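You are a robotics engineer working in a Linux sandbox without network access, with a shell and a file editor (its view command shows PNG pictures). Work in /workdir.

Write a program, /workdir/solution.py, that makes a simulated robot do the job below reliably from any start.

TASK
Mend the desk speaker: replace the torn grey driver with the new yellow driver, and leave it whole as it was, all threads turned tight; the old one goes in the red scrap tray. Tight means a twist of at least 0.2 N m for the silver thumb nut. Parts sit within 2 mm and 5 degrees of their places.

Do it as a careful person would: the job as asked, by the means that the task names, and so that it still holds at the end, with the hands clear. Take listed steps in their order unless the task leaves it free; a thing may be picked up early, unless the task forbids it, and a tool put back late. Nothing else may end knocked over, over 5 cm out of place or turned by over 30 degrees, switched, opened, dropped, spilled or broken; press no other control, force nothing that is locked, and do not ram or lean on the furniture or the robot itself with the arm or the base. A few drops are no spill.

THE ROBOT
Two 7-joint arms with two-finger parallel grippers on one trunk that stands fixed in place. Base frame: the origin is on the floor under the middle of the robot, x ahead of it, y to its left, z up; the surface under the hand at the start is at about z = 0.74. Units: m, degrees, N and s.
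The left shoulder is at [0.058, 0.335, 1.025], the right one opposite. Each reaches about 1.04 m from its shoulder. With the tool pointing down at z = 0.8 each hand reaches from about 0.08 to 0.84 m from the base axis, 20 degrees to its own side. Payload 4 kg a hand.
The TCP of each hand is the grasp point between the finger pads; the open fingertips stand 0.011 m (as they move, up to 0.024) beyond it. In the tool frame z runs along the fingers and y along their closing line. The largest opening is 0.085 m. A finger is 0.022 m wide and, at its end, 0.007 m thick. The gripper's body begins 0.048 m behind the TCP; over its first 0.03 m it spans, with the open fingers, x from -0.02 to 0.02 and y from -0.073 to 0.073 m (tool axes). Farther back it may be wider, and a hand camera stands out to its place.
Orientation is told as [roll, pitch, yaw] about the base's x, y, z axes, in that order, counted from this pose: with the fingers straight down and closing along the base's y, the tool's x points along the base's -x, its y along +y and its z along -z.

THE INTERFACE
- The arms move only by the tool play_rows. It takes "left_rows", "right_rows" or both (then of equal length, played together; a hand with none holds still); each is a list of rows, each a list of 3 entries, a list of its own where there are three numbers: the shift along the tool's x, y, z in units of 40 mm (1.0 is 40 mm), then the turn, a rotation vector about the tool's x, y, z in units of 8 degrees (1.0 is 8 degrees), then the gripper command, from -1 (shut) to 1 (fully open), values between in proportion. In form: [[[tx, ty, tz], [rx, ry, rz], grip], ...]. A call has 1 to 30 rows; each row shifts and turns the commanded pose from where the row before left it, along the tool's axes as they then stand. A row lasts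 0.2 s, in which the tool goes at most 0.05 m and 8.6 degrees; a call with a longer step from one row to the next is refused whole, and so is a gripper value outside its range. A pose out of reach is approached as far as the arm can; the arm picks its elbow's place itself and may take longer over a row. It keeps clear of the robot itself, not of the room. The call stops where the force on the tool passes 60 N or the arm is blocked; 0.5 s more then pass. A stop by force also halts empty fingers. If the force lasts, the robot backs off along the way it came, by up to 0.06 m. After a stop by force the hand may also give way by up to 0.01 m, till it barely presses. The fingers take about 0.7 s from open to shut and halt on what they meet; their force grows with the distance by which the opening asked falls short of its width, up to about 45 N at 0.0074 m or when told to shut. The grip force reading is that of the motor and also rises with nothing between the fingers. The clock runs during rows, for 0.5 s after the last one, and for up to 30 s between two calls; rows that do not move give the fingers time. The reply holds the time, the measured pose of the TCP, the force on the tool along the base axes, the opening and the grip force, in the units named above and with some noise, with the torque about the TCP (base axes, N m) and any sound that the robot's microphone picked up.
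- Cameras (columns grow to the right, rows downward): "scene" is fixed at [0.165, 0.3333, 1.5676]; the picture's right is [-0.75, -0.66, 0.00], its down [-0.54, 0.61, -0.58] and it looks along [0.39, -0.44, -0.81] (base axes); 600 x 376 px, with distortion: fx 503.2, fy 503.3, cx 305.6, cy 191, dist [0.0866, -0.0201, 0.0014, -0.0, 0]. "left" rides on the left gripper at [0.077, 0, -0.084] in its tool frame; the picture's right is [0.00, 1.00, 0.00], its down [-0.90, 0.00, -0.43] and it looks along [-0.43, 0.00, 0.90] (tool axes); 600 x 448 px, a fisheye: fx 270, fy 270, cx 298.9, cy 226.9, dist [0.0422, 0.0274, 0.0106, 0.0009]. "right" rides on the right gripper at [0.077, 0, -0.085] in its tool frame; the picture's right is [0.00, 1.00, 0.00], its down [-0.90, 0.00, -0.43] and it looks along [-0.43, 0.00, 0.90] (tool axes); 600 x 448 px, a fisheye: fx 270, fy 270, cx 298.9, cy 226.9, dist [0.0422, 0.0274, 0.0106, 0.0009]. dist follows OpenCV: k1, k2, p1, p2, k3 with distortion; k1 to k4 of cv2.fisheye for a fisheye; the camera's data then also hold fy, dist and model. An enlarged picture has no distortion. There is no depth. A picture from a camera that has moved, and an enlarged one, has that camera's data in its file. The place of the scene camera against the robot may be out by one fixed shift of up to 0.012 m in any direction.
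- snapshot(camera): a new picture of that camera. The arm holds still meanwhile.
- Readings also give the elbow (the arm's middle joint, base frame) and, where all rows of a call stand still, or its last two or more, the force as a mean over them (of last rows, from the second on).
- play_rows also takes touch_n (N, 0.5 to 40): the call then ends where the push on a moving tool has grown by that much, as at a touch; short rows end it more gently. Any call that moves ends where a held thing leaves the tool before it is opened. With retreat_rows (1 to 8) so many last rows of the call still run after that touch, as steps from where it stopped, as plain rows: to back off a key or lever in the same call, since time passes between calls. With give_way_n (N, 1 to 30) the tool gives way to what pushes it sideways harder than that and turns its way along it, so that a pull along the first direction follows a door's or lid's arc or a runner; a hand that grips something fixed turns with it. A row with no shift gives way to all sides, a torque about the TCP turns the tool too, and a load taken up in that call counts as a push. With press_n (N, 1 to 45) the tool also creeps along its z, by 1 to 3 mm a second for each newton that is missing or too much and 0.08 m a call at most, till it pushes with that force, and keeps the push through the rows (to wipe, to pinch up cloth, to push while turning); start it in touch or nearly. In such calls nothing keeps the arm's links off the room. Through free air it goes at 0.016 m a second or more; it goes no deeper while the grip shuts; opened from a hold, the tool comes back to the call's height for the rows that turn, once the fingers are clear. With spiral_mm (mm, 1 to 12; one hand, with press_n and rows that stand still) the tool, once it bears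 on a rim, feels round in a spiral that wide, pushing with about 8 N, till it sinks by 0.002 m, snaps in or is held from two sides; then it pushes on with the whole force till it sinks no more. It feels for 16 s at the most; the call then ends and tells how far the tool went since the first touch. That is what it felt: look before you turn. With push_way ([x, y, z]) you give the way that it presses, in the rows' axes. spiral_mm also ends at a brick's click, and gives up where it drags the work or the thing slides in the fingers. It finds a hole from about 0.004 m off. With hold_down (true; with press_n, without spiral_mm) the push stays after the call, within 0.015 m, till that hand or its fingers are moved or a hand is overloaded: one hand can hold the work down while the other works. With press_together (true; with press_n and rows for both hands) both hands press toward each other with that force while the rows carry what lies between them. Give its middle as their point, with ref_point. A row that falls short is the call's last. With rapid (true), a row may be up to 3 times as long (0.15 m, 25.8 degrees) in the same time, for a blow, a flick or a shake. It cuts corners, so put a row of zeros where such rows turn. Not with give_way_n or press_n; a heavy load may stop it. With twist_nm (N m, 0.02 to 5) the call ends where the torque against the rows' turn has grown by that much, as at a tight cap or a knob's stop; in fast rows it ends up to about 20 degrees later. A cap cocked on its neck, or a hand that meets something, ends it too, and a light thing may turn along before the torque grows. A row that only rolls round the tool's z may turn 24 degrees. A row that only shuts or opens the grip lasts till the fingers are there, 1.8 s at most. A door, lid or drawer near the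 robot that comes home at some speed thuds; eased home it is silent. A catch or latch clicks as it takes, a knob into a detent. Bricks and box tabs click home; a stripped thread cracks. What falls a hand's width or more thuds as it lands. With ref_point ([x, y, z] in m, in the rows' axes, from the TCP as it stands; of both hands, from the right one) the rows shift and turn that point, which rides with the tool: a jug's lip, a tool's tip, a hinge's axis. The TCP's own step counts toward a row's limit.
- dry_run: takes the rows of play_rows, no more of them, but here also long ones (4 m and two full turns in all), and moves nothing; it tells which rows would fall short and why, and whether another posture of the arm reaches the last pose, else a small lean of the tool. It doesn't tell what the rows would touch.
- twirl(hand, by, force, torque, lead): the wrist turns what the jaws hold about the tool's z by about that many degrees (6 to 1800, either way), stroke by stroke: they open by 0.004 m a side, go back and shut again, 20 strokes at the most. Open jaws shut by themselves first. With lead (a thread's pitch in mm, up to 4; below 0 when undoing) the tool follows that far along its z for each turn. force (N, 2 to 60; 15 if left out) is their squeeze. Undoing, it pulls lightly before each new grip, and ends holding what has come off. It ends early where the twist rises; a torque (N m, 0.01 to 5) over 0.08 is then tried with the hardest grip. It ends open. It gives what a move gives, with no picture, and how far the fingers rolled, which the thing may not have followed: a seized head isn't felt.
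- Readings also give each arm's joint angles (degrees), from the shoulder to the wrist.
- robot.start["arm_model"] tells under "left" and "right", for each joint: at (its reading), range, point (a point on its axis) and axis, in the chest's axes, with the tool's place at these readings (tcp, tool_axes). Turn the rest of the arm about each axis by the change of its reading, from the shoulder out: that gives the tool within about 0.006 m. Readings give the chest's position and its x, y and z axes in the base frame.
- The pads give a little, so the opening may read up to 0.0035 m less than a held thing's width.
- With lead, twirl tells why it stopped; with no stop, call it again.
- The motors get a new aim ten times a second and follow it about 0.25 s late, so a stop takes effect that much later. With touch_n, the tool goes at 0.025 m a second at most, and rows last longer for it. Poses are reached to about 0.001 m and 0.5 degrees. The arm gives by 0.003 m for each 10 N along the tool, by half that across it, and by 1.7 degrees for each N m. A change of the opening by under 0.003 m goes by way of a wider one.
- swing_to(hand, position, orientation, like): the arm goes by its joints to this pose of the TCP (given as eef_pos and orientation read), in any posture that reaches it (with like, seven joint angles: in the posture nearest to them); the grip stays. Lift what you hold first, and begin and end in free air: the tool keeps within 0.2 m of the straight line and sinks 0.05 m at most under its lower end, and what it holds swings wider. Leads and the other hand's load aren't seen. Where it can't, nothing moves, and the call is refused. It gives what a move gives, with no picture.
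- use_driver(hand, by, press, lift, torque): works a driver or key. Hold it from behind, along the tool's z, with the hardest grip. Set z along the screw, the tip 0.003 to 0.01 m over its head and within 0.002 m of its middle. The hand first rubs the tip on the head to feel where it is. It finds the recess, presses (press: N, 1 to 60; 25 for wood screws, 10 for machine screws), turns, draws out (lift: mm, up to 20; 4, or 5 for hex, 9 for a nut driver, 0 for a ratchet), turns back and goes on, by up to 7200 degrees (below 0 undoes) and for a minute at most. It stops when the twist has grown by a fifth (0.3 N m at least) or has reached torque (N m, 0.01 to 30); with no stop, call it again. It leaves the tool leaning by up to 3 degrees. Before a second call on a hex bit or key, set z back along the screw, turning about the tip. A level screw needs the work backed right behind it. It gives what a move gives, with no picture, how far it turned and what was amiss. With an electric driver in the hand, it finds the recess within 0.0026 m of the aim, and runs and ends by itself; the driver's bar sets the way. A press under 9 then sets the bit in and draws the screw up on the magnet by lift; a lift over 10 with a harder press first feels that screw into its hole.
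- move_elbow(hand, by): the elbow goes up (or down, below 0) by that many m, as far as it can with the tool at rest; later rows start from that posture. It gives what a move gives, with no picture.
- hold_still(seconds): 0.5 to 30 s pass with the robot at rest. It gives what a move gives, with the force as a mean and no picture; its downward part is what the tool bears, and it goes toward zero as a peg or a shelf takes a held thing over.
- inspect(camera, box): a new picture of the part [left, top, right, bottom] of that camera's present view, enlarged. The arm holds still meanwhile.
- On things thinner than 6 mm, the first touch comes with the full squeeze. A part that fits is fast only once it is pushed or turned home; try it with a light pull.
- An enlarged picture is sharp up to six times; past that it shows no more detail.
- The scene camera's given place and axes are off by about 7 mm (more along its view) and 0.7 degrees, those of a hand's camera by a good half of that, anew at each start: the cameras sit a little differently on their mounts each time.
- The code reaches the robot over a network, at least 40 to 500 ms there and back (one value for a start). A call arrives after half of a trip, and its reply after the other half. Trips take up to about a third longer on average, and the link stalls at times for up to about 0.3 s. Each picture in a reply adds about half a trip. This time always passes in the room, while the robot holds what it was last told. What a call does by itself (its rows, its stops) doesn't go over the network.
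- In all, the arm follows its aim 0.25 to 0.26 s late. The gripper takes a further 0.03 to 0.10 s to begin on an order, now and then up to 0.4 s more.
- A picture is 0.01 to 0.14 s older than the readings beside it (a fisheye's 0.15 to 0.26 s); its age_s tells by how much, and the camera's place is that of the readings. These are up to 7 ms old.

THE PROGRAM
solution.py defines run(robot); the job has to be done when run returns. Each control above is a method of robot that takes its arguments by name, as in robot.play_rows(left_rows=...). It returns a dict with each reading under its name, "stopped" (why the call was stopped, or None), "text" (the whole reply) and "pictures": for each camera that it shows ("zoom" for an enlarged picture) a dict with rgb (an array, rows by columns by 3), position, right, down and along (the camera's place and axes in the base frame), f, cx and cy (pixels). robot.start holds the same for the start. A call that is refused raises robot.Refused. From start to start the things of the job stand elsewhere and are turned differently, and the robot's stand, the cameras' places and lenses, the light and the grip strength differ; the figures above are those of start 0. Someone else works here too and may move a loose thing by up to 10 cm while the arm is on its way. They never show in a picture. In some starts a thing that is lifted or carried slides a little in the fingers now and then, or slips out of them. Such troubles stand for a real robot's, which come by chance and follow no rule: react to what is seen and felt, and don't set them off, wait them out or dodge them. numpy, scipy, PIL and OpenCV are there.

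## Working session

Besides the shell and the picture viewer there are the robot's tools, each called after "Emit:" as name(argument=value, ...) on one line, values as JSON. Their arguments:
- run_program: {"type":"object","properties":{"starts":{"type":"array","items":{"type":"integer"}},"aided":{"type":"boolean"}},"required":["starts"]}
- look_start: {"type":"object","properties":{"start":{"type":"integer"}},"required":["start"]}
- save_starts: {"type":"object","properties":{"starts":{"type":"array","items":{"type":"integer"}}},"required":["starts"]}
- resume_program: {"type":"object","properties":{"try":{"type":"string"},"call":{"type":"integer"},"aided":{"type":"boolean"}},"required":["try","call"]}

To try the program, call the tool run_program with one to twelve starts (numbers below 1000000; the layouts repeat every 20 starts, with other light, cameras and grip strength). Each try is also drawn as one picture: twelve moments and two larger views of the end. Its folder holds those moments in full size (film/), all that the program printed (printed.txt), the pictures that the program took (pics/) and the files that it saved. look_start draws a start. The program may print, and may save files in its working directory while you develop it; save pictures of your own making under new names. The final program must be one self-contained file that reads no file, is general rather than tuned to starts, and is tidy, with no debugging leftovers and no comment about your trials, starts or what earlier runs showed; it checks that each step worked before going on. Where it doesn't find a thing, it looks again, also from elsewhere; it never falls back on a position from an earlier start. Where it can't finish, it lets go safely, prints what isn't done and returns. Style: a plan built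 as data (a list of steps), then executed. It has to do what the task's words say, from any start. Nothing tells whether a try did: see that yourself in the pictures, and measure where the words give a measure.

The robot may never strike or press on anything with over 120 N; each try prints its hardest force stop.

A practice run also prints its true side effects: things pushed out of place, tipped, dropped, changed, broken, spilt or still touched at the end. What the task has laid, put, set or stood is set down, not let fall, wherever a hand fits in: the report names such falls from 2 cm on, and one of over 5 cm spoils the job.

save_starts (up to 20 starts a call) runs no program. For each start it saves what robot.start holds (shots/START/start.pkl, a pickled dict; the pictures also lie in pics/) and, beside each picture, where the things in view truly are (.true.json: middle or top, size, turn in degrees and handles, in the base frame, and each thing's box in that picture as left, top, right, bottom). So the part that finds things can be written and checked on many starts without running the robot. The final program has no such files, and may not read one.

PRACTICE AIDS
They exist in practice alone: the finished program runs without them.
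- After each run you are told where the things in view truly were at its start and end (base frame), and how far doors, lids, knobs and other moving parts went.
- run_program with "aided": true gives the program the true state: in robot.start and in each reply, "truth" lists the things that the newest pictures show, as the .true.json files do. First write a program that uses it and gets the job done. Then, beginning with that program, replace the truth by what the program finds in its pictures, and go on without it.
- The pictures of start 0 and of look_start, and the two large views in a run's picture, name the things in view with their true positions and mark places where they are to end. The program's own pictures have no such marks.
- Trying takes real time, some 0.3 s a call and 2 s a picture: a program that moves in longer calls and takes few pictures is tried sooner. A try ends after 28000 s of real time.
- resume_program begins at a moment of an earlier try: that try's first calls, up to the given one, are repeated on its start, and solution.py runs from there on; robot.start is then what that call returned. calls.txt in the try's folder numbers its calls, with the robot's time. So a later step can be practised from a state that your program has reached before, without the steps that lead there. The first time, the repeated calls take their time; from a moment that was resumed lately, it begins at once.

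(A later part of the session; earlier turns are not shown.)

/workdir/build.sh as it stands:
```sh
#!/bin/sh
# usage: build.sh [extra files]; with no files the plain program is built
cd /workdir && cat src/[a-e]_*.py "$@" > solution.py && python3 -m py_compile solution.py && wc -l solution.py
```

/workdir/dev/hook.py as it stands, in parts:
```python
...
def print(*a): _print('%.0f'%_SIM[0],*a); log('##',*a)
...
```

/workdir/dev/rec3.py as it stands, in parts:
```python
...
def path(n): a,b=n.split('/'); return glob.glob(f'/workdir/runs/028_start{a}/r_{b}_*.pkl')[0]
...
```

```bash
cd /workdir; ls runs/058_start300/pics | sed -n '300,330p'; python3 - <<'E'
import re
L=[l.split() for l in open('runs/058_start300/calls.txt')]
# compress
out=[];prev=None
for l in L[235:]:
    n,t,k=l[0],l[1],l[3]
    c={'play_rows':'P','snapshot':'s','inspect':'i','move_elbow':'E','swing_to':'W'}.get(k,k)
    out.append((n,t,c))
s=''
for i,(n,t,c) in enumerate(out):
    if i%60==0: s+='\n%s@%s '%(n,t)
    s+=c
print(s)
E
cat src/b_hand.py
```

```text
394_zoom.png
401_right.json
401_right.png
403_right.json
403_right.png
405_right.json
405_right.png
407_right.json
407_right.png
409_right.json
409_right.png
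411_right.json
411_right.png
414_right.json
414_right.png
416_right.json
416_right.png
418_right.json
418_right.png
419_zoom.json
419_zoom.png
420_zoom.json
420_zoom.png
421_zoom.json
421_zoom.png
422_zoom.json
422_zoom.png
423_zoom.json
423_zoom.png
424_zoom.json
424_zoom.png

236@421.0 PsPsPsPsPsPsPsiiiiPsiiiiiiiiiiPsiiiiiiiiiiiPsiiiiiiiiiiiPsii
296@478.9 iiPPPPPPPsPsPsPsPsPsPsPsPsiiiiiiiiiPsiiiiiiiiiiiiiPsiPPPPPsP
356@568.1 sPsPsPsPsPsPsPsiiiiiiiPsiiiiiPPPPPPsPsPsPsPsPsPsPsPsiiiiiPsi
416@671.9 iiiiiPsiiiiiiiiiPsiiiiiiiiiiiPsiiiiiiiiiiiPsiiPPPPPPPPsPsPsP
476@746.6 sPsPsPsPsPsiiiiiiPsiiiiiiiPsiiiiiiiiPsiiiiiiiiiiPsiiiiiiiiii
536@818.8 PsiiiiiiiiiiPsiiiiiiiiiPsiPPPPPPPPsPsPsPsPsPsPsPsPsiiiiiiPsi
596@908.7 iiiiiiiiPsiiiiiiiiPsiiiiiiiiiiPsiiiiiiiiiiPsiiiiiPPPPPsPsPsP
656@978.1 sPsPsPsPsPsiiiiiiiPsiiiiiiPsiiiiiiiiPsiiiiiiiiiiPsiiiiiiiiii
716@1052.0 PsiiiiiiiiiiPsiiiiiiiiPsiiiiiiiiiiPPPPPPPPsPsPsPsPsPsPsPsPsi
776@1147.7 iiiiiiPsiiiiiiiiiiPsiiiiiiiiiiPsiiiiiiiiiiPsiiiiiiiiiiPsiiii
836@1207.1 iiiiiPPPPPsPsPsPsPsPsPsPsPsiiiiiiiiiPsiiiiiiiiiiiiPsiiiiiiii
896@1295.7 iiiiPsiiiiiiiiiiiiPsiiiiiiiiiiiiPsiiiiiiiiiiiiPsiiiiiiiiiiii
956@1356.6 PsiiiiiiiiiiiiPPPPPsPsPsPsPsPsPsPsP


# ---------------------------------------------------------------- the hand

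def attitude(xy, yaw, lean, tilt, cant):
    """The tool's axes at a yaw: leaning away from the shoulder, tilted about the closing line and canted along it."""
    return turned(bearing(xy), -lean) @ turned(yaw - bearing(xy), tilt, cant) @ TOOL_DOWN


def lean_for(xy, z):
    """The lean that brings a far place within reach."""
    beyond = apart(xy, SHOULDER) - np.sqrt(0.72 ** 2 - (z - 0.705) ** 2)
    return np.degrees(np.arcsin(np.clip(beyond / 0.32, 0, 0.6)))


class Hand:
    """Turns poses into rows, and keeps track of where the arm was last told to be."""

    def __init__(self, robot, side, reply):
        self.robot, self.side, self.reply = robot, side, reply
        self.aim, self.axes, self.opening = self.position, self.tool, self.gap
        self.yaw, self.lean, self.tilt, self.cant = self.measured_yaw(), 0.0, 0.0, 0.0

    def read(self, name):
        return self.reply[f"{self.side}_{name}"]

    @property
    def position(self):
        return np.array(self.read("eef_pos"))

    @property
    def tool(self):
        return turned(*self.read("orientation")[::-1]) @ TOOL_DOWN

    @property
    def gap(self):
        return self.read("finger_gap")

    @property
    def elbow(self):
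        return np.array(self.read("elbow"))

    def measured_yaw(self):
        """The right hand's yaw with its whole turns, which the last wrist joint tells."""
        expected = bearing(self.position) - 170 + 1.15 * self.read("joint angles")[6]
        return nearest(self.read("orientation")[2], expected)

    def row(self, aim, axes):
        shift = self.axes.T @ (aim - self.aim) / 0.04
        turn = Rotation.from_matrix(self.axes.T @ axes).as_rotvec(degrees=True) / 8
        self.aim, self.axes = aim, axes
        return [shift.tolist(), turn.tolist(), float(np.clip(self.opening / 0.0425 - 1, -1, 1))]

    def wait(self, count=1, opening=None):
        """Rows that stand still; the first one may work the fingers."""
        if opening is not None:
            self.opening = opening
        return [[[0, 0, 0], [0, 0, 0], self.row(self.aim, self.axes)[2]]] * count

    def line(self, xy=None, z=None, yaw=None, lean=None, tilt=None, cant=None, step=0.045):
        """Rows along a straight line; what is left out stays as it is."""
        start = np.array([*self.aim, self.yaw, self.lean, self.tilt, self.cant])
        wanted = [*(self.aim[:2] if xy is None else xy[:2]), z, yaw, lean, tilt, cant]
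        end = np.array([old if new is None else new for old, new in zip(start, wanted)])
        askew = Rotation.from_matrix(self.axes @ attitude(start, *start[3:]).T).as_rotvec()
        turn = np.linalg.norm((end - start)[3:]) + np.degrees(np.linalg.norm(askew)) + max(start[4], end[4]) / 2
        count = int(np.ceil(max(np.linalg.norm(end[:3] - start[:3]) / step, turn / 8, 1)))
        self.yaw, self.lean, self.tilt, self.cant = end[3:]
        return [self.row(point[:3], Rotation.from_rotvec(askew * left).as_matrix() @ attitude(point, *point[3:]))
                for point, left in zip(np.linspace(start, end, count + 1)[1:], np.linspace(1, 0, count + 1)[1:])]

    def roll(self, yaw, rise=0.0, step=23.5):
        """Rows that only turn the tool about its own axis and follow a thread along it."""
        count = int(np.ceil(max(abs(yaw - self.yaw) / step, 1)))
        spin = Rotation.from_euler("z", (self.yaw - yaw) / count, degrees=True).as_matrix()
        self.yaw = yaw
        return [self.row(self.aim - self.axes[:, 2] * rise / count, self.axes @ spin) for _ in range(count)]

    def play(self, rows, trust=0.3, **options):
        """Play the rows. Gives the reason why they didn't run to their end, or None."""
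        for first in range(0, len(rows), 30):
            self.reply = self.robot.play_rows(**{f"{self.side}_rows": rows[first:first + 30]}, **options)
            if self.reply["stopped"]:
                break
        stop = self.reply["stopped"]
        askew = Rotation.from_matrix(self.tool @ self.axes.T).magnitude() > np.radians(5)
        if not stop and (askew or np.linalg.norm(self.position - self.aim) > 0.012):
            stop = "the arm fell short"
        self.follow(1.0 if stop else trust)
        return stop

    def move(self, rows, **options):
        """Play rows that have to run to their end."""
        stop = self.play(rows, **options)
        if stop:
            raise Trouble(stop)

    def swing(self, position, yaw, posture):
        """Go by the joints to an upright pose, in the posture nearest to the given one."""
        self.reply = self.robot.swing_to(hand=self.side, position=list(position), orientation=[0, 0, nearest(yaw, 0)],
                                         like=list(posture))
        self.aim, self.axes = self.position, self.tool
        self.yaw, self.lean, self.tilt, self.cant = yaw, 0.0, 0.0, 0.0

    def raise_elbow(self):
        self.reply = self.robot.move_elbow(hand=self.side, by=0.25)

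    def follow(self, trust):
        """Draw the tracked aim toward the measured pose."""
        error = Rotation.from_matrix(self.tool @ self.axes.T).as_rotvec()
        self.aim = self.aim + trust * (self.position - self.aim)
        self.axes = Rotation.from_rotvec(trust * error).as_matrix() @ self.axes
        if trust == 1.0 and self.side == "right":
            self.yaw = self.measured_yaw()

    def view(self, box=None):
        """A picture from the hand: the whole fisheye, or an enlarged part of it."""
        if box is None:
            picture = self.robot.snapshot(camera=self.side)["pictures"][self.side]
        else:
            picture = self.robot.inspect(camera=self.side, box=list(box))["pictures"]["zoom"]
        return View(picture, self.position, self.tool, self.gap)
```

```bash
cd /workdir; cat src/c_find.py | sed -n 120,263p; sed -n 1,110p src/a_core.py
```

```text
def section(kind, pitch):
    """Radii and heights of a round part's corners, counted from the band where it is taken; and how high that lies."""
    radii, heights = (np.array(kind.profile or [(kind.size[1] / 2, 0)]) - (0, dict(kind.lies).get(pitch, 0))).T
    cos, sin = heading(pitch)
    return radii, heights, max(radii * abs(sin) - heights * cos)


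def likeness(kind, pitch, yaw, eye):
    """What shows of a round part from a place: points on its edges, the ways these run, and points on its faces."""
    axes, up = turned(yaw, pitch), np.array([0.0, 0.0, 1.0])
    radii, heights, _ = section(kind, pitch)
    eye, out = eye @ axes, np.insert(heading(np.arange(0, 360, 10)).T, 2, 0, 1)
    edges, ways, faces = [], [], []
    for radius, height, wider, higher in zip(radii, heights, np.diff(radii), np.diff(heights)):
        normal = (out * higher - up * wider) / np.hypot(wider, higher)
        for share in (0, 0.3, 0.7, 1):
            points = out * (radius + share * wider) + up * (height + share * higher)
            sight = points[:, None] + (eye - points)[:, None] * np.geomspace(0.002, 0.3, 40)[:, None]
            hidden = np.hypot(sight[..., 0], sight[..., 1]) < np.interp(sight[..., 2], heights, radii, 0, 0)
            shown = ~hidden.any(1) & (normal @ axes[2] > 0.4)
            if share % 1:
                faces.append(points[shown & (normal @ axes[2] > 0.55)])
            if share % 1 == 0 or radius == radius + wider == kind.knurl:
                edges.append(points[shown])
                ways.append((0 * out + up if share % 1 else np.cross(up, out))[shown])
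    return [np.vstack(points) @ axes.T for points in (edges, ways, faces)]


def recognise(view, mount, kind, places):
    """How well a round part is seen, by its edges and colour, lying in any way on one of these places; and its pose.

    The pose of a toppled part is that of the band where it is taken.
    """
    def at(image, points):
        return view.at(image, view.project(points, mount))

    eye, middle = view.eye(mount), places.mean(0)
    grain = view.grain(0.0006 * view.data["f"] / np.linalg.norm(eye - middle))
    colours, found = hues(view, view.rgb), [(-np.inf, 0.0, None)]
    for pitch in (0, *dict(kind.lies)):
        lifted = places + (0, 0, section(kind, pitch)[2])
        for yaw in np.arange(0, 360, 6) if pitch % 180 else [0]:
            edges, ways, faces = likeness(kind, pitch, yaw, eye - lifted.mean(0))
            if not len(faces):
                continue
            colour = at(colours[kind.colour], faces[::len(faces) // 12 + 1] + lifted[:, None]).mean(1)
            if kind.middles and not pitch % 180:
                top = np.insert(ring(0.013), 2, kind.size[2] - 0.001, 1)
                colour *= at(colours[kind.middles[bool(pitch)]], top + places[:, None]).mean(1)
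            likely = colour > 0.7
            if likely.any():
                start, end = view.project(middle + np.array([edges, edges + 1e-4 * ways]), mount)
                along = (end - start) @ [1, -1j]
                support = -(at(grain, edges + lifted[likely, None]) * (along / abs(along)) ** 2).real.mean(1)
                scores = support * colour[likely]
                pose = np.array([*lifted[likely][scores.argmax()], 0, pitch, yaw])
                found.append((len(edges) * (scores.max() - 0.35), scores.max(), pose))
    return max(found, key=lambda match: match[0])[1:]


def leads(sightings):
    """Where sightings agree: the sum of their weights and their mean pose, the best first.

    Each sighting is a weight, the side from which it was made and a pose; one counts for each side.
    """
    def same(pose, other):
        askew = abs(nearest(pose[5] - other[5], 0, 180))
        return pose[4] == other[4] and np.linalg.norm((pose - other)[:3]) < 0.006 and askew < 25

    sightings, found = sorted(sightings, key=lambda sighting: sighting[0]), []
    for _, _, pose in reversed(sightings):
        if not any(same(pose, other) for _, other in found):
            by_side = {side: (weight, other) for weight, side, other in sightings if same(pose, other)}
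            weights, poses = zip(*by_side.values())
            found.append((sum(weights), np.array([*np.average(poses, 0, weights)[:3], *pose[3:]])))
    return sorted(found, key=lambda lead: -lead[0])


def evidence(views, mount, grid, colour, cabinet):
    """For each point of a grid in space, the share of the views that show a colour there;
    and a quadratic form that tells how well they show an edge running in any way through it.
    """
    votes = count = forms = 0
    for view in views:
        sight, below = view.eye(mount) - grid, CABINET_TOP - grid[..., 2]
        behind = covers(cabinet, CABINET.size, grid + sight * (below / sight[..., 2])[..., None]) & (below > 0)
        seen, pixels = view.shows(grid, mount) & ~behind, view.project(grid, mount)
        slope = np.stack(np.gradient(pixels @ [1, -1j]), -1)
        edge = 2 * seen * view.at(view.grain(1.0), pixels) / (abs(slope) ** 2).sum(-1)
        forms = forms - (edge[..., None, None] * slope[..., None] * slope[..., None, :]).real
        colours = hues(view, view.rgb)
        votes, count = votes + seen * view.at(colours[colour] & ~colours["wood"], pixels), count + seen
    return votes / (count + 0.5), forms / (count + 1.0)[..., None, None]


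def locate(views, mount, kind, grid, allowed, cabinet):
    """How well a flat part is seen in several views, lying at any slant within a grid; and its pose.

    Many poses are drawn at random, and the best ones are bettered in ever smaller steps.
    """
    def at(field, turns, middles, points):
        places = np.insert(points, 2, 0, 1) @ turns.as_matrix().transpose(0, 2, 1) + middles[:, None]
        cells = np.rint((places - grid[0, 0, 0]) / (grid[1, 1, 1] - grid[0, 0, 0])).astype(int)
        return field[tuple(np.moveaxis(np.clip(cells, 0, np.array(allowed.shape) - 1), -1, 0))]

    def rate(turns, middles, field):
        score = at(votes, turns, middles, face).mean(1)
        for edges in (oblong(*kind.size[:2], 0.015, 0, 0, 4), kind.window):
            ways = np.insert(edges[:, [3, 2]] * (-1, 1), 2, 0, 1) @ turns.as_matrix().transpose(0, 2, 1)
            support = np.einsum("npi,npij,npj->n", ways, at(field, turns, middles, edges[:, :2]), ways) / len(edges)
            score *= np.sqrt(np.maximum(support, 0))
        return score

    votes, forms = evidence(views, mount, grid, kind.colour, cabinet)
    votes *= ndimage.binary_erosion(allowed)
    face = np.array([(x, y) for x in (-0.05, -0.032, 0.032, 0.05) for y in (-0.019, 0.019)])
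    chance, count = np.random.default_rng(), 400_000
    spin, slant, way = chance.uniform(size=(3, count))
    turns = Rotation.from_euler("zxz", np.column_stack([360 * spin, 90 * slant ** 2, 360 * way]), degrees=True)
    middles = chance.choice(grid[votes >= 0.7 * votes.max()], count) - turns.apply([0.04, 0.015, 0])
    kept = np.argsort(-at(votes, turns, middles, face).mean(1))[:count // 3]
    blurred = ndimage.gaussian_filter(forms, (1.2, 1.2, 1.2, 0, 0))
    kept = kept[np.argsort(-rate(turns[kept], middles[kept], blurred))[:600]]
    for spread in np.geomspace(0.006, 0.0008, 12):
        steps = chance.normal(0, spread, (40 * len(kept), 6))
        steps[::40] = 0
        turns = Rotation.from_rotvec(steps[:, 3:] / 0.04) * turns[kept.repeat(40)]
        middles = middles[kept.repeat(40)] + steps[:, :3]
        scores = rate(turns, middles, blurred if spread > 0.003 else forms).reshape(-1, 40)
        kept = (40 * np.arange(len(scores)) + scores.argmax(1))[np.argsort(-scores.max(1))[:len(scores) * 3 // 4]]
    axes = turns[kept[0]].as_matrix()
    axes[:, 1:] *= np.sign(axes[2, 2])
    return scores.max(), np.array([*(middles[kept[0]] - axes[:, 2] * kind.size[2]), *angles(axes)])


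def bars_sunk(view, mount, pose):
    """Whether the grille's bars lie deep in its window, as they do when it is upside down."""
    def contrast(depth):
        x, y = np.meshgrid(np.arange(-2.5, 2.6, 0.5) * BAR_PITCH, np.linspace(-0.01, 0.01, 9))
        light = view.sample(view.project(placed(np.dstack([x, y, 0 * x + GRILLE.size[2] - depth]), pose), mount))
        return light[:, ::2].mean() - light[:, 1::2].mean()

    return contrast(0.004) > contrast(0)
"""Mend the desk speaker: take it apart, swap the driver and screw it together again."""
from contextlib import suppress
from copy import copy
from dataclasses import dataclass
from itertools import product

import cv2
import numpy as np
from scipy import ndimage
from scipy.spatial.transform import Rotation

TABLE = 0.74
CABINET_TOP, STUD_TOP = TABLE + 0.07, TABLE + 0.112
SHOULDER = np.array([0.058, -0.335])
TOOL_DOWN = np.diag([-1.0, 1.0, -1.0])
LENS = np.array([0.077, 0.0, -0.0855])  # the hand camera's place in the tool's axes


class Trouble(Exception):
    """A step hasn't worked out."""


# ---------------------------------------------------------------- geometry
# A pose is x, y, z of the middle of a thing's underside, then its roll, pitch and yaw.

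def turned(yaw, pitch=0.0, roll=0.0):
    return Rotation.from_euler("xyz", [roll, pitch, yaw], degrees=True).as_matrix()


def axes_of(pose):
    return turned(pose[5], pose[4], pose[3])


def angles(axes):
    """Roll, pitch and yaw of some axes."""
    return Rotation.from_matrix(axes).as_euler("xyz", degrees=True)


def heading(degrees):
    return np.array([np.cos(np.radians(degrees)), np.sin(np.radians(degrees))])


def nearest(angle, to, period=360.0):
    """The angle, shifted by whole periods to lie closest to another."""
    return to + (angle - to + period / 2) % period - period / 2


def bearing(xy):
    """Direction of a place as seen from the right shoulder."""
    return np.degrees(np.arctan2(xy[1] - SHOULDER[1], xy[0] - SHOULDER[0]))


def apart(a, b):
    return np.hypot(a[0] - b[0], a[1] - b[1])


def placed(points, pose):
    """Points of a thing in the base frame."""
    return points @ axes_of(pose).T + pose[:3]


def covers(pose, size, places):
    """Which places lie within the ground plan of a box."""
    local = abs((places[..., :2] - pose[:2]) @ turned(pose[5])[:2, :2])
    return (local[..., 0] < size[0] / 2) & (local[..., 1] < size[1] / 2)


def fingertip(gap):
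    """How far the fingertips stand beyond the TCP at an opening."""
    return np.interp(gap, [0, 0.024, 0.04, 0.058, 0.07, 0.085], [0.024, 0.0238, 0.0224, 0.0194, 0.0162, 0.0109])


# ---------------------------------------------------------------- outlines

def circle(radius, top, bottom=None, centre=(0, 0), hole=False, count=48):
    """Outline points as rows of x, y, normal x, normal y, top height, bottom height."""
    normal = heading(np.arange(count) * 360 / count).T
    heights = np.tile([top, top if bottom is None else bottom], (count, 1))
    return np.hstack([normal * radius + centre, -normal if hole else normal, heights])


def oblong(length, width, corner, top, bottom, count=24):
    """The same for the straight sides of a rectangle."""
    rows = []
    for sign in (1, -1):
        for t in np.linspace(-1, 1, count):
            rows.append([sign * length / 2, t * (width / 2 - corner), sign, 0, top, bottom])
            rows.append([t * (length / 2 - corner), sign * width / 2, 0, sign, top, bottom])
    return np.array(rows)


# ---------------------------------------------------------------- pictures

class View:
    """A picture of the hand camera, with the hand as it then stood.

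    A mount is how the camera is off its nominal place: a shift and three turns in its own axes.
    """

    def __init__(self, picture, tcp, tool, gap):
        self.data, self.tcp, self.tool, self.gap = picture, tcp, tool, gap
        self.rgb = cv2.GaussianBlur(picture["rgb"].astype(np.float32), (0, 0), 0.8)
        self.hidden = np.zeros(self.rgb.shape[:2], np.uint8)
        self.position = tcp + tool @ LENS
        self.axes = Rotation.from_matrix(np.column_stack([picture[k] for k in ("right", "down", "along")])).as_matrix()

    def eye(self, mount):
        return self.position + self.axes @ mount[:3]

    def project(self, points, mount):
```

```bash
cd /workdir; echo "ATTEMPTS = 6" > dev/few.py; ./build.sh dev/hook.py dev/few.py; python3 - <<'E'
from PIL import Image, ImageDraw
import glob,os
fs=sorted(glob.glob('runs/058_start300/pics/*_right.png'))
want=[233,237,243,305,348,355,379,386,394,461,471,562,571,645,651,750,759]
names={int(os.path.basename(f)[:3]):f for f in fs}
print(sorted(names)[40:140])
E
```

```text
1848 solution.py
[403, 405, 407, 409, 411, 414, 416, 418, 427, 440, 442, 444, 446, 448, 450, 453, 455, 457, 464, 472, 483, 497, 510, 522, 524, 526, 528, 530, 532, 534, 536, 539, 547, 556, 566, 578, 591, 603, 614, 625, 627, 629, 631, 633, 635, 637, 639, 642, 650, 661, 671, 683, 696, 707, 709, 711, 713, 715, 717, 719, 721, 723, 733, 741, 751, 763, 775, 788, 798, 818, 820, 822, 824, 826, 828, 830, 832, 834, 843, 855, 868, 880, 892, 907, 910, 912, 914, 916, 918, 920, 922, 924, 935, 949, 964, 978, 992]
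```

Emit:
run_program(starts=[300], aided=true)

```text
start 300: the program ran to its end; ended at 993 s after 656 calls; force stops 0; side effects: sp driver on the floor; sp nut0 on the floor; picture: runs/059_start300/film.png
truly, at the start (base frame, m): wooden speaker cabinet middle [0.513, -0.054, 0.796], turned -93.0 degrees; new yellow driver middle [0.542, -0.27, 0.758], turned -107.0 degrees; black clamp plate middle [0.514, -0.03, 0.82], turned -93.0 degrees; silver grille middle [0.514, -0.03, 0.826], turned -93.0 degrees; red rubber washer middle [0.516, 0.017, 0.835], turned -93.0 degrees; red rubber washer middle [0.511, -0.077, 0.835], turned -93.0 degrees; silver thumb nut middle [0.516, 0.017, 0.847], turned -93.0 degrees; silver thumb nut middle [0.511, -0.077, 0.847], turned -93.0 degrees; torn grey driver middle [0.514, -0.03, 0.8], turned -93.0 degrees; scrap top [0.61, 0.205, 0.744], turned -90.0 degrees; red scrap tray middle [0.61, 0.205, 0.755], turned -90.0 degrees; desk speaker leaflet middle [0.716, -0.103, 0.873], turned -89.0 degrees; red silicone pad middle [0.425, 0.405, 0.744], turned 0.0 degrees; press plate middle [0.595, 0.415, 0.757], turned -90.0 degrees
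truly, at the end (base frame, m): wooden speaker cabinet middle [0.515, -0.055, 0.796], turned -92.0 degrees; new yellow driver middle [0.436, 0.15, 0.018], turned -116.0 degrees; black clamp plate middle [0.391, 0.059, 0.742], turned -60.0 degrees; silver grille middle [0.331, 0.16, 0.744], turned 30.0 degrees; red rubber washer middle [0.329, -0.019, 0.744], turned -61.0 degrees; red rubber washer middle [0.381, -0.159, 0.744], turned -112.0 degrees; silver thumb nut middle [0.845, -0.194, 0.007], turned 157.0 degrees; silver thumb nut middle [0.44, -0.2, 0.747], turned -104.0 degrees; torn grey driver middle [0.611, 0.205, 0.762], turned -102.0 degrees; scrap top [0.61, 0.205, 0.744], turned -90.0 degrees; red silicone pad middle [0.425, 0.405, 0.744], turned 0.0 degrees; black thumb nut middle [0.382, 0.539, 0.747], turned -90.0 degrees; yellow buffer middle [0.442, 0.55, 0.746], turned -90.0 degrees; black thumb nut middle [0.382, 0.601, 0.747], turned -90.0 degrees; yellow buffer middle [0.442, 0.605, 0.746], turned -90.0 degrees; press plate middle [0.595, 0.415, 0.757], turned -90.0 degrees
352 remove grille: the grille finds nothing to stand on
438 install new driver: the new driver isn't where it was seen
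548 install new driver: the new driver isn't where it was seen
645 install new driver: the new driver isn't where it was seen
766 install new driver: the new driver isn't where it was seen
869 install new driver: the new driver isn't where it was seen
978 install new driver: the new driver finds nothing to stand on
986 While stopping: the new driver has left the fingers
993 Not done: install new driver; install clamp plate; install grille; install inner washer; install outer washer; start nut inner nut; run down inner nut; start nut outer nut; level outer nut and inner nut; tighten outer nut; tighten inner nut; check inner nut; check outer nut; withdraw
```

```bash
cd /workdir; ./build.sh; grep -n -E "^==|^##" runs/059_start300/log.txt | tail -22; awk '/== remove grille/,/== remove clamp/' runs/059_start300/log.txt | cut -c1-210 | head -50
```

```text
1765 solution.py
1:== stow left hand sim 0 real 0
3:== survey sim 4 real 1
17:== calibrate sim 9 real 6
27:== unscrew inner nut sim 21 real 14
108:== unscrew outer nut sim 164 real 173
189:== remove inner washer sim 303 real 293
201:== remove outer washer sim 320 real 304
213:== remove grille sim 336 real 314
224:## remove grille: the grille finds nothing to stand on
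253:== remove clamp plate sim 393 real 359
265:== scrap old driver sim 412 real 370
286:== install new driver sim 434 real 382
290:## install new driver: the new driver isn't where it was seen
428:## install new driver: the new driver isn't where it was seen
554:## install new driver: the new driver isn't where it was seen
716:## install new driver: the new driver isn't where it was seen
854:## install new driver: the new driver isn't where it was seen
1001:## install new driver: the new driver finds nothing to stand on
1006:## While stopping: the new driver has left the fingers
1010:## Not done: install new driver; install clamp plate; install grille; install inner washer; install outer washer; start nut inner nut; run down inner nut; start nut outer nut; level outer nut and inner nut; tighten outer nut; tighten inner nut; check inner nut; check outer nut; withdraw
== remove grille sim 336 real 314
191 travel      338.5 [ 0.5174 -0.032   0.8955] y-272 e [ 0.8 -1.  -0.5] [ 0.2 -0.1  0.1] F [0.2, -0.2, -1.0] T 0.0 g 0.0701 0.1 J [25, 40, -13, 78, 10, 63, -132] el [0.31, -0.22, 1.35]  
      view 192_above_seat lens [ 0.8 -0.6 -0. ]
      fit 192_above_seat cabinet [  0.515   -0.0548   0.74     0.       0.     268.0815] moved [-0.7  0.3  0. ] share 1.00 err [-0.   0.2] z 0.74 yaw -92.0 tilt 0
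193 lower_over  339.7 [ 0.5156 -0.0319  0.8562] y-272 e [-0.2 -1.1 -0.4] [ 0.2 -0.   0.1] F [0.1, -0.4, -0.2] T 0.0 g 0.0701 0.0 J [26, 43, -12, 81, 10, 57, -132] el [0.32, -0.21, 1.33]  
194 lower_over  340.9 [ 0.5161 -0.0308  0.8435] y-272 e [ 0.3 -0.  -0.1] [ 0.2 -0.1  0. ] F [-0.6, -0.6, -0.3] T 0.0 g 0.0701 0.0 J [26, 44, -12, 82, 10, 56, -132] el [0.32, -0.21, 1.33]  
195 lift        342.4 [ 0.5158 -0.0313  0.8438] y-272 e [-0.1 -0.5  0.3] [-0.4  0.   0.1] F [0.5, 0.4, 0.4] T 0.03 g 0.0571 44.4 J [27, 44, -12, 81, 10, 56, -133] el [0.32, -0.2, 1.33]  
196 lift        345.0 [ 0.5163 -0.0302  0.8754] y-272 e [ 0.4  0.6 -1.2] [-0.3  0.   0.1] F [0.5, -0.8, -0.6] T -0.03 g 0.0571 44.5 J [27, 42, -12, 79, 9, 60, -132] el [0.31, -0.21, 1.34]  
      view 197_remove lens [ 1.  -0.7 -0. ]
198 travel      349.1 [0.2613 0.0407 0.7726] y-270 e [ 1.3  0.7 -1. ] [-0.  -0.2 -0.3] F [-0.2, -0.3, -0.1] T 0.06 g 0.0571 44.4 J [59, 39, -3, 111, 4, 30, -156] el [0.2, -0.11, 1.35]  
199 set_down    351.7 [0.2603 0.0406 0.7452] y-270 e [-0.1  0.4 -0.4] [-0.  -0.2 -0.3] F [0.4, 0.3, -0.8] T -0.01 g 0.0571 44.5 J [60, 42, -3, 112, 4, 26, -156] el [0.21, -0.09, 1.34]  
## remove grille: the grille finds nothing to stand on
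200 travel      356.9 [ 0.4711 -0.0542  1.0416] y-151 e [1.1 0.6 1.6] [-0.1 -0.   0.2] F [-0.2, 0.8, 0.0] T -0.01 g 0.0567 44.1 J [16, 29, -30, 72, 14, 82, -16] el [0.26, -0.28, 1.39]  
      view 201_vantages lens [ 0.5 -0.6 -0.1]
      search cabinet []
202 ELBOW       358.6 [ 0.4712 -0.0542  1.0416] y-151 e [0.1 0.  0. ] [-0.   0.1  0. ] F [-0.3, -0.1, -0.7] T 0.01 g 0.0567 44.3 J [22, 28, -21, 73, 10, 81, -12] el [0.24, -0.27, 1.4]  []
203 travel      362.9 [ 0.5007 -0.2024  1.0389] y-314 e [ 0.7  2.4 -1.1] [-0.2  0.4  0.5] F [-0.2, -0.6, -0.6] T 0.02 g 0.0567 43.7 J [50, 27, 55, 82, -22, 82, -128] el [0.2, -0.18, 1.4]  
      view 204_vantages lens [ 1.  -0.5 -0. ]
      search cabinet []
205 travel      366.9 [0.4706 0.0959 1.0412] y-214 e [0.6 0.7 1.2] [-0.1  0.2  0.1] F [0.3, 0.0, -0.6] T -0.03 g 0.0567 44.3 J [56, 42, 27, 47, -18, 94, -70] el [0.23, -0.1, 1.33]  
      view 206_vantages lens [ 0.6 -0.8 -0.6]
      search cabinet []
207 travel      370.5 [ 0.3898 -0.0537  1.0385] y-290 e [-0.2  1.1 -1.5] [-0.2  0.1  0.2] F [-0.4, -0.4, 0.0] T -0.04 g 0.0567 44.2 J [75, 22, 51, 88, -17, 78, -132] el [0.11, -0.18, 1.41]  
      view 208_vantages lens [ 0.3 -0.3  0. ]
      search cabinet []
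209 travel      373.8 [ 0.4018 -0.1737  1.0396] y-225 e [ 1.8  1.1 -0.4] [-0.   0.1 -0.2] F [0.2, 0.5, -1.2] T -0.05 g 0.0567 43.7 J [57, 11, 40, 97, -8, 74, -60] el [0.11, -0.26, 1.44]  
      view 210_vantages lens [ 0.4 -0.9 -0.3]
      search cabinet []
211 travel      377.4 [0.4992 0.0456 1.0399] y-144 e [-0.8  0.4 -0.1] [-0.2  0.1  0.1] F [0.1, 0.2, -1.2] T 0.0 g 0.0567 43.8 J [48, 39, 19, 52, -12, 90, 2] el [0.24, -0.13, 1.35]  
      view 212_vantages lens [ 0.2 -0.6 -0.1]
      search cabinet []
213 travel      381.6 [0.3902 0.0255 1.0391] y-273 e [ 0.2  0.3 -0.9] [ 0.3 -0.   0.2] F [0.6, -0.4, -1.8] T 0.07 g 0.0567 44.0 J [80, 32, 58, 78, -27, 85, -116] el [0.1, -0.11, 1.38]  
      view 214_vantages lens [ 0.9 -0.2  0. ]
      search cabinet []
215 travel      385.9 [ 0.5006 -0.155   1.0389] y-163 e [ 0.6 -0.2 -1.1] [ 0.1 -0.1 -0.2] F [0.4, -0.7, -1.0] T -0.02 g 0.0567 44.1 J [43, 25, 33, 79, -14, 80, 8] el [0.19, -0.21, 1.4]  
      view 216_vantages lens [ 0.5 -0.8 -0.1]
      search cabinet []
217 travel      390.4 [0.3307 0.1594 0.7728] y-150 e [ 0.7 -0.6 -0.8] [ 0.   0.1 -0.2] F [0.4, -0.1, -1.8] T 0.02 g 0.0567 43.9 J [73, 52, 21, 82, -22, 51, -15] el [0.16, -0.02, 1.28]  
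218 set_down    391.9 [0.3302 0.1596 0.7651] y-150 e [-0.  -0.2 19.5] [ 0.1  0.  -0.1] F [0.8, 0.6, -0.2] T 0.01 g 0.0567 44.1 J [73, 52, 21, 82, -22, 50, -15] el [0.16, -0.01, 1.28] STOP  the force on the tool
219 let_go      393.3 [0.3295 0.1602 0.7854] y-150 e [-0.7  0.6  0.3] [ 0.1 -0.  -0.1] F [-0.6, 0.1, -0.7] T 0.0 g 0.0703 0.0 J [73, 50, 22, 82, -21, 52, -16] el [0.16, -0.02, 1.29]  
== remove clamp plate sim 393 real 359
```

View /workdir/runs/059_start300/film.png

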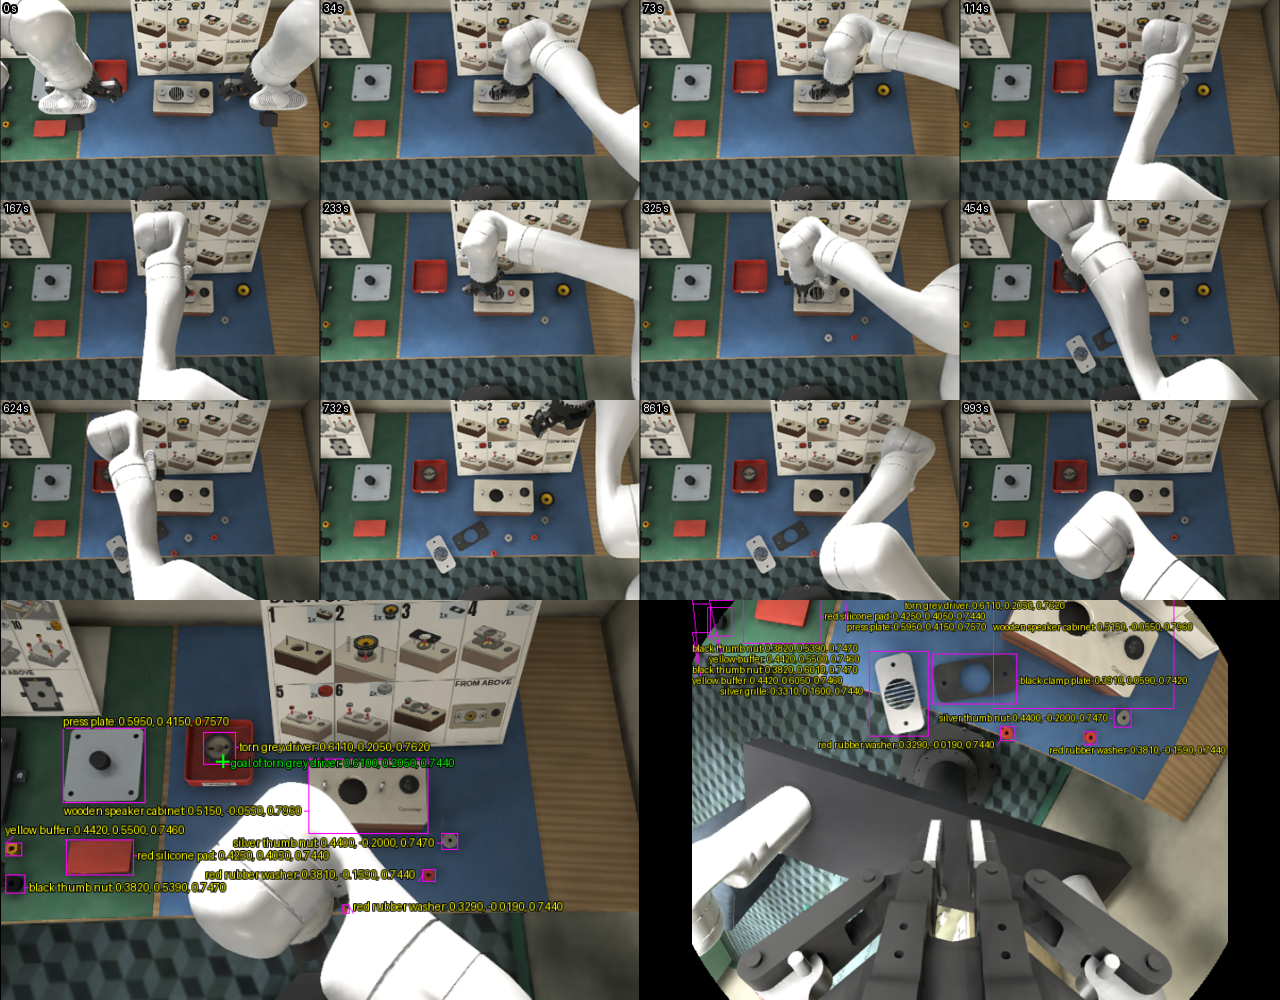

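```bash
cd /workdir; sed -n 110,229p src/a_core.py; sed -n 1,119p src/c_find.py; sed -n 286,292p runs/059_start300/log.txt | cut -c1-220; grep -n -B4 "isn't where it was seen" runs/059_start300/log.txt | grep -E "search|fit|view" | cut -c1-220; ls runs/059_start300/*.pkl | head -50 | xargs -n1 basename | tr '\n' ' '
```

```text
    def project(self, points, mount):
        """The pixels at which some points of the base frame show."""
        d = self.data
        local = (points - self.eye(mount)) @ (self.axes @ axes_of(mount))
        if d.get("model") == "fisheye":
            radius = np.maximum(np.hypot(local[..., 0], local[..., 1]), 1e-9)
            angle = np.arctan2(radius, local[..., 2])
            scale = angle * np.polyval([*d["dist"][::-1], 1], angle ** 2) / radius
        else:
            scale = 1 / np.maximum(local[..., 2], 1e-3)
        return local[..., :2] * scale[..., None] * [d["f"], d.get("fy", d["f"])] + [d["cx"], d["cy"]]

    def without(self, boxes, mount):
        """This view, leaving out what lies behind some boxes, each given as a pose and a size."""
        view, steps = copy(self), np.linspace(-0.5, 0.5, 5)
        view.hidden = self.hidden.copy()
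        for pose, size in boxes:
            box = np.stack(np.meshgrid(steps, steps, [0, 1]), -1).reshape(-1, 3) * size
            pixels = np.clip(self.project(placed(box, pose), mount), -3000, 3000)
            cv2.fillConvexPoly(view.hidden, cv2.convexHull(pixels.astype(np.int32)), 1)
        return view

    def shows(self, points, mount):
        """Which points lie in the picture and are neither hidden nor behind the hand."""
        pixels = self.project(points, mount)
        inside = np.clip(pixels, 4, np.array(self.rgb.shape[1::-1]) - 5)
        seen = (inside == pixels).all(-1) & (self.hidden[inside[..., 1].astype(int), inside[..., 0].astype(int)] == 0)
        if self.data.get("model") == "fisheye":
            seen &= np.linalg.norm(pixels - [self.data["cx"], self.data["cy"]], axis=-1) < 0.95 * self.data["f"]
        eye = (self.eye(mount) - self.tcp) @ self.tool
        ray = (points - self.tcp) @ self.tool - eye
        for face in (0.013, 0.0, -0.013):
            share = (face - eye[0]) / np.minimum(ray[..., 0], -1e-9)
            side = abs(eye[1] + share * ray[..., 1]) - self.gap / 2
            back = fingertip(self.gap) - eye[2] - share * ray[..., 2]
            finger = (back > -0.002) & (side > -0.002) & (side < 0.011 + np.maximum(0.25 * back, 1.6 * back - 0.03))
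            seen &= ~((share < 1) & (finger | (back > fingertip(self.gap) + 0.042)))
        return seen

    def at(self, image, pixels):
        """The values of an image of this view's size at some pixels."""
        column, row = np.moveaxis(np.clip(pixels + 0.5, 0, np.array(image.shape[::-1]) - 1).astype(int), -1, 0)
        return image[row, column]

    def grain(self, blur):
        """The picture's edges as complex numbers: twice the angle across them, and up to 1 in size."""
        twice = ((blur * (cv2.Sobel(self.rgb, -1, 1, 0) + 1j * cv2.Sobel(self.rgb, -1, 0, 1))) ** 2).sum(2)
        return ndimage.gaussian_filter(twice / (abs(twice) + 200), blur)

    def sample(self, pixels):
        pixels = pixels.astype(np.float32)
        return cv2.remap(self.rgb, pixels[..., 0], pixels[..., 1], cv2.INTER_LINEAR, borderMode=cv2.BORDER_REPLICATE)


def trace(view, outline, pose, mount):
    """The points of a silhouette that are in view, their pixels, the directions across it and the pixels per metre."""
    normal = np.column_stack([outline[:, 2:4], np.zeros(len(outline))])
    points = outline[:, [0, 1, 4]]
    eye = (view.eye(mount) - pose[:3]) @ axes_of(pose)
    points[:, 2] = np.where(((eye - points) * normal).sum(1) > 0, outline[:, 5], outline[:, 4])
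    keep = ~np.isnan(points[:, 2])
    points, normal = points[keep], normal[keep]
    keep = view.shows(placed(points, pose), mount)
    points, normal = points[keep], normal[keep]
    if len(points) < 4:
        return None
    pixels = view.project(placed(points, pose), mount)
    tangent = view.project(placed(points + 1e-4 * np.cross([0, 0, 1], normal), pose), mount) - pixels
    length = np.linalg.norm(tangent, axis=1, keepdims=True) + 1e-9
    return points, pixels, tangent[:, ::-1] * [1, -1] / length, np.median(length) / 1e-4


def find_edges(view, outline, pose, mount, reach):
    """For each outline point in view, the strongest colour step across the silhouette within reach."""
    traced = trace(view, outline, pose, mount)
    if not traced:
        return None
    points, pixels, across, scale = traced
    half = int(np.ceil(2 * reach * scale)) + 3
    steps = np.arange(-half, half + 1) * 0.5
    profile = view.sample(pixels[:, None] + steps[None, :, None] * across[:, None])
    contrast = np.linalg.norm(profile[:, 4:] - profile[:, :-4], axis=2)
    steps = steps[2:-2]
    best = np.clip((contrast * (1 - 0.3 * (steps / steps[-1]) ** 2)).argmax(1), 1, len(steps) - 2)
    before, peak, after = (contrast[np.arange(len(best)), best + k] for k in (-1, 0, 1))
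    shift = steps[best] + 0.25 * np.clip((before - after) / np.minimum(before - 2 * peak + after, -1e-6), -2, 2)
    sharp = (peak > 5) & (peak > 0.98 * np.maximum(before, after))
    return points, pixels + shift[:, None] * across, across, sharp, scale


def fit(views, outline, pose, spread, mount, mount_spread=(0,) * 6, reaches=(0.004, 0.002, 0.001)):
    """Lay an outline on the edges in the views.

    The spreads say how far each number of the pose and of the camera's mount may be off.
    Gives the pose, the mount and the share of the outline that lies on an edge.
    """
    prior = np.array([*pose, *mount], float)
    sigma = np.array([*spread, *mount_spread], float)
    state, free, share = prior.copy(), np.flatnonzero(sigma), 0.0
    for reach in reaches:
        found = [(view, find_edges(view, outline, state[:6], state[6:], reach)) for view in views]
        found = [(view, *edges) for view, edges in found if edges]
        if not found:
            return prior[:6], prior[6:], 0.0

        def misfit(s):
            return np.concatenate([((view.project(placed(points, s[:6]), s[6:]) - pixels) * across).sum(1)
                                   for view, points, pixels, across, _, _ in found])

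        sharp = np.concatenate([edges[4] for edges in found])
        width = max(0.35 * reach * np.mean([edges[5] for edges in found]), 0.6)
        miss = misfit(state)
        slope = np.column_stack([(misfit(state + np.eye(12)[k] * sigma[k] * 1e-3) - miss) * 1e3 for k in free])
        offset, step = (state - prior)[free] / sigma[free], np.zeros(len(free))
        for softness in (2, 1.5, 1, 1, 1, 1):
            weight = sharp / (1 + ((miss + slope @ step) / (width * softness)) ** 2) / (2 * width) ** 2
            step = -np.linalg.solve(slope.T * weight @ slope + np.eye(len(free)), slope.T * weight @ miss + offset)
        state[free] += step * sigma[free]
        share = np.mean(sharp & (abs(misfit(state)) < 1.2))
    return state[:6], state[6:], share
# ---------------------------------------------------------------- finding things

@dataclass(frozen=True, eq=False)
class Kind:
    """What a thing looks like from above, and how the fingers take it."""
    name: str
    size: tuple          # length, width, height
    symmetry: int        # degrees after which it looks the same; 0 if it is round
    outline: np.ndarray  # its edges
    marks: tuple         # colours, each with the points where it shows
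    grip: float = 0.0    # height of the fingertips over its underside
    profile: tuple = ()  # radius and height of each corner of a round part
    lies: tuple = ()     # pitches at which it can lie toppled, each with the height of the band where it is then taken
    colour: str = "grey"  # how it looks whichever way it lies
    knurl: float = 0.0   # radius at which it is ribbed
    middles: tuple = ()  # the colours round its middle when upright and when upside down
    window: np.ndarray = None  # the edges in the middle of a flat part


def ring(radius, centre=(0, 0)):
    return circle(radius, 0, centre=centre, count=12)[:, :2]


def frame(length, width):
    return oblong(length, width, 0.012, 0, 0, count=6)[:, :2]


def stud_holes(radius, top, bottom):
    return np.vstack([circle(radius, top, bottom, (x, 0), True, 16) for x in (-0.047, 0.047)])


TWEETER = (0.071, 0.012)
BAR_PITCH = 0.048 / 7
UPSIDE_DOWN = -180
DRIVER_PROFILE = ((0.017, 0), (0.017, 0.012), (0.016, 0.013), (0.024, 0.028), (0.028, 0.028), (0.028, 0.036),
                  (0.0205, 0.036))
DRIVER_LIES = ((-68.6, 0.032), (UPSIDE_DOWN, 0.006))
CABINET = Kind("cabinet", (0.2, 0.11, 0.07), 360,
               np.vstack([oblong(0.2004, 0.1104, 0.01, 0.0695, 0.061), circle(0.017, 0.07, centre=TWEETER)]),
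               (("pale", frame(0.186, 0.096)), ("not pale", frame(0.214, 0.124)),
                ("dark", ring(0.01, TWEETER)), ("pale", ring(0.024, TWEETER))))
TRAY = Kind("scrap tray", (0.12, 0.12, 0.03), 90, oblong(0.12, 0.12, 0.015, 0.03, 0),
            (("red", frame(0.104, 0.104)), ("not red", frame(0.14, 0.14))))
NEW_DRIVER = Kind("new driver", (0.056, 0.056, 0.036), 0, circle(0.0192, 0.033),
                  (("yellowish", ring(0.015)), ("not yellow", ring(0.023)), ("dark", ring(0.025)),
                   ("some mat", ring(0.055))),
                  0.0308, DRIVER_PROFILE, DRIVER_LIES, middles=("yellowish", "dark"))
OLD_DRIVER = Kind("old driver", (0.056, 0.056, 0.036), 0,
                  np.vstack([circle(0.0195, 0.033), circle(0.028, 0.036, np.nan)]),
                  (("grey", ring(0.015)), ("dark", ring(0.025)), ("not dark", ring(0.04))),
                  0.0308, DRIVER_PROFILE, DRIVER_LIES, middles=("grey", "dark"))
PLATE = Kind("clamp plate", (0.122, 0.06, 0.004), 180,
             np.vstack([oblong(0.1224, 0.0604, 0.015, 0.004, 0, 12), circle(0.024, 0.004, 0, hole=True),
                        stud_holes(0.0036, 0.004, 0)]),
             (("dark", frame(0.112, 0.052)), ("not dark", frame(0.135, 0.073)), ("not dark", ring(0.017))),
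             -0.0003, colour="dark", window=circle(0.024, 0, count=12))
GRILLE = Kind("grille", (0.122, 0.057, 0.009), 180,
              np.vstack([oblong(0.1224, 0.0573, 0.015, 0.009, 0.009, 12), circle(0.0243, 0.009, count=24),
                         stud_holes(0.0035, 0.009, 0.009)]),
              (("grey", frame(0.112, 0.05)), ("not grey", frame(0.136, 0.072)), ("some pale", frame(0.1, 0.05))),
              0.002, window=np.array([(x, y, 1, 0) for x in (-0.014, 0, 0.014) for y in (-0.012, 0, 0.012)]))
WASHER = Kind("washer", (0.02, 0.02, 0.009), 0, circle(0.01, 0.009),
              (("red", ring(0.007)), ("not red", ring(0.014)), ("not red", ring(0.02))), 0.0015,
              ((0.0035, 0), (0.01, 0), (0.01, 0.009), (0.0035, 0.009)), ((-90, 0.0045),), "red")
NUT = Kind("thumb nut", (0.026, 0.026, 0.014), 0, np.vstack([circle(0.013, 0.014), circle(0.0033, 0.014, count=16)]),
           (("grey", ring(0.006)), ("grey", ring(0.0105)), ("not grey", ring(0.017)), ("mat", ring(0.03))), 0.002,
           ((0.0038, 0), (0.007, 0), (0.007, 0.0035), (0.013, 0.0035), (0.013, 0.014), (0.0033, 0.014)),
           ((-90, 0.00875), (UPSIDE_DOWN, 0.00875)), "silver", knurl=0.013)


def hues(view, rgb):
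    """Names the colours of some pixels of a view; the mat in it tells what the light is like."""
    def tints(rgb):
        log = np.log(rgb + 3)
        return log[..., 0] - log[..., 1], log[..., 2] - log[..., 1], rgb[..., 0]

    red, blue, light = tints(view.rgb[::4, ::4])
    blueish = (blue - red > 0.3) & (blue > 0.1)
    mat_blue, mat_light = (np.median((blue - red)[blueish]), np.median(light[blueish])) if blueish.any() else (0.55, 65)
    red, blue, light = tints(rgb)
    mat = blue - red > 0.45 * mat_blue
    grey = ~mat & (abs(red) < 0.3) & (blue > -0.4)
    pale = grey & (light > min(1.7 * mat_light, 170))
    return {"mat": mat, "bare": blue - red > 0.62 * mat_blue, "wood": abs(red - blue + mat_blue - 1.12) < 0.22,
            "grey": grey, "pale": pale, "dark": grey & ~pale, "silver": grey & (light > min(mat_light, 110)),
            "red": red > 0.65, "yellow": (blue < -0.75) & (red < 0.65),
            "yellowish": (blue + np.maximum(red, 0) < -0.27) & (red < 0.65)}


def chart(view, mount, points):
    """The colours that a view shows at these points, and which of them it shows at all."""
    return {"seen": view.shows(points, mount), **hues(view, view.sample(view.project(points, mount)))}


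def search(view, mount, kind, around, reach, floor=TABLE):
    """Poses near a place at which a view shows the marks of a kind of thing, the best first, with their scores."""
    cell = np.clip(kind.size[0] / 40, 0.001, 0.003)
    margin = int(max(np.linalg.norm(points, axis=1).max() for _, points in kind.marks) / cell) + 1
    half = int(reach / cell)
    steps = np.arange(-half - margin, half + margin + 1) * cell
    grid = np.dstack(np.broadcast_arrays(around[0] + steps[:, None], around[1] + steps, floor + kind.size[2]))
    colours = chart(view, mount, grid)
    layers = [np.where(colours["seen"], 2 * (colours[name.split()[-1]] ^ name.startswith("not")), 1).astype(np.uint8)
              for name, _ in kind.marks]
    yaws, side = np.arange(0, kind.symmetry or 1, 5), 2 * half + 1
    scores = np.ones((len(yaws), side, side), np.float32)
    for score, yaw in zip(scores, yaws):
        for layer, (name, points) in zip(layers, kind.marks):
            corners = np.round(points @ turned(yaw)[:2, :2].T / cell).astype(int) + margin
            hits = sum(layer[i:i + side, j:j + side] for i, j in corners) * np.float32(0.5 / len(points))
            score *= np.minimum(3 * hits, 1) if name.startswith("some") else hits
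    best, found = cv2.GaussianBlur(scores.max(0), (0, 0), 1), []
    while best.max() > 0.3 and len(found) < 4:
        i, j = np.unravel_index(best.argmax(), best.shape)
        pose = [*grid[i + margin, j + margin, :2], floor, 0, 0, yaws[scores[:, i, j].argmax()]]
        found.append((np.array(pose, float), scores[:, i, j].max()))
        cv2.circle(best, (int(j), int(i)), int(0.8 * kind.size[1] / cell), 0, -1)
    return found

== install new driver sim 434 real 382
243 travel      438.2 [ 0.5426 -0.2708  0.8233] y-327 e [-1.4 -0.7 -0.4] [-0.1 -0.1 -0. ] F [-0.1, -0.6, -0.6] T 0.0 g 0.0695 0.1 J [43, 54, 65, 98, -54, 65, -110] el [0.31, -0.1, 1.27]  
      view 244_above_lying lens [ 0.6 -0.8 -0.3]
      search new driver []
## install new driver: the new driver isn't where it was seen
245 free_hand   439.4 [ 0.5426 -0.2707  0.8234] y-327 e [0.  0.1 0.1] [-0. -0. -0.] F [-0.1, 0.0, -0.9] T -0.03 g 0.0827 0.1 J [43, 54, 65, 98, -54, 65, -110] el [0.32, -0.1, 1.27]  
246 travel      445.8 [ 0.4713 -0.0531  1.0417] y-151 e [1.3 1.8 1.7] [-0.2 -0.1  0.1] F [0.0, -0.8, 0.4] T -0.03 g 0.0827 0.0 J [53, 28, 32, 74, -14, 82, 7] el [0.18, -0.18, 1.4]  
288-      view 244_above_lying lens [ 0.6 -0.8 -0.3]
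289-      search new driver []
426-      view 324_above_lying lens [ 0.7 -0.6 -0.2]
427-      search new driver []
552-      view 397_above_lying lens [ 0.8 -0.5 -0.3]
553-      search new driver []
714-      view 489_above_lying lens [ 0.9 -0.6 -0.2]
715-      search new driver []
852-      view 568_above_lying lens [ 0.6 -0.5  0.1]
853-      search new driver []
b_263_hunt_round.pkl b_269_hunt_round.pkl b_278_hunt_round.pkl b_289_hunt_round.pkl b_300_hunt_round.pkl b_314_hunt_round.pkl b_343_hunt_round.pkl b_354_hunt_round.pkl b_370_hunt_round.pkl b_387_hunt_round.pkl b_416_hunt_round.pkl b_425_hunt_round.pkl b_436_hunt_round.pkl b_450_hunt_round.pkl b_464_hunt_round.pkl b_479_hunt_round.pkl b_508_hunt_round.pkl b_521_hunt_round.pkl b_538_hunt_round.pkl b_555_hunt_round.pkl b_587_hunt_round.pkl b_597_hunt_round.pkl b_612_hunt_round.pkl b_627_hunt_round.pkl b_641_hunt_round.pkl r_264_examine.pkl r_265_examine.pkl r_266_examine.pkl r_267_examine.pkl r_270_examine.pkl r_271_examine.pkl r_272_examine.pkl r_273_examine.pkl r_274_examine.pkl r_275_examine.pkl r_276_examine.pkl r_279_examine.pkl r_280_examine.pkl r_281_examine.pkl r_282_examine.pkl r_283_examine.pkl r_284_examine.pkl r_285_examine.pkl r_286_examine.pkl r_287_examine.pkl r_290_examine.pkl r_291_examine.pkl r_292_examine.pkl r_293_examine.pkl r_294_examine.pkl 
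```

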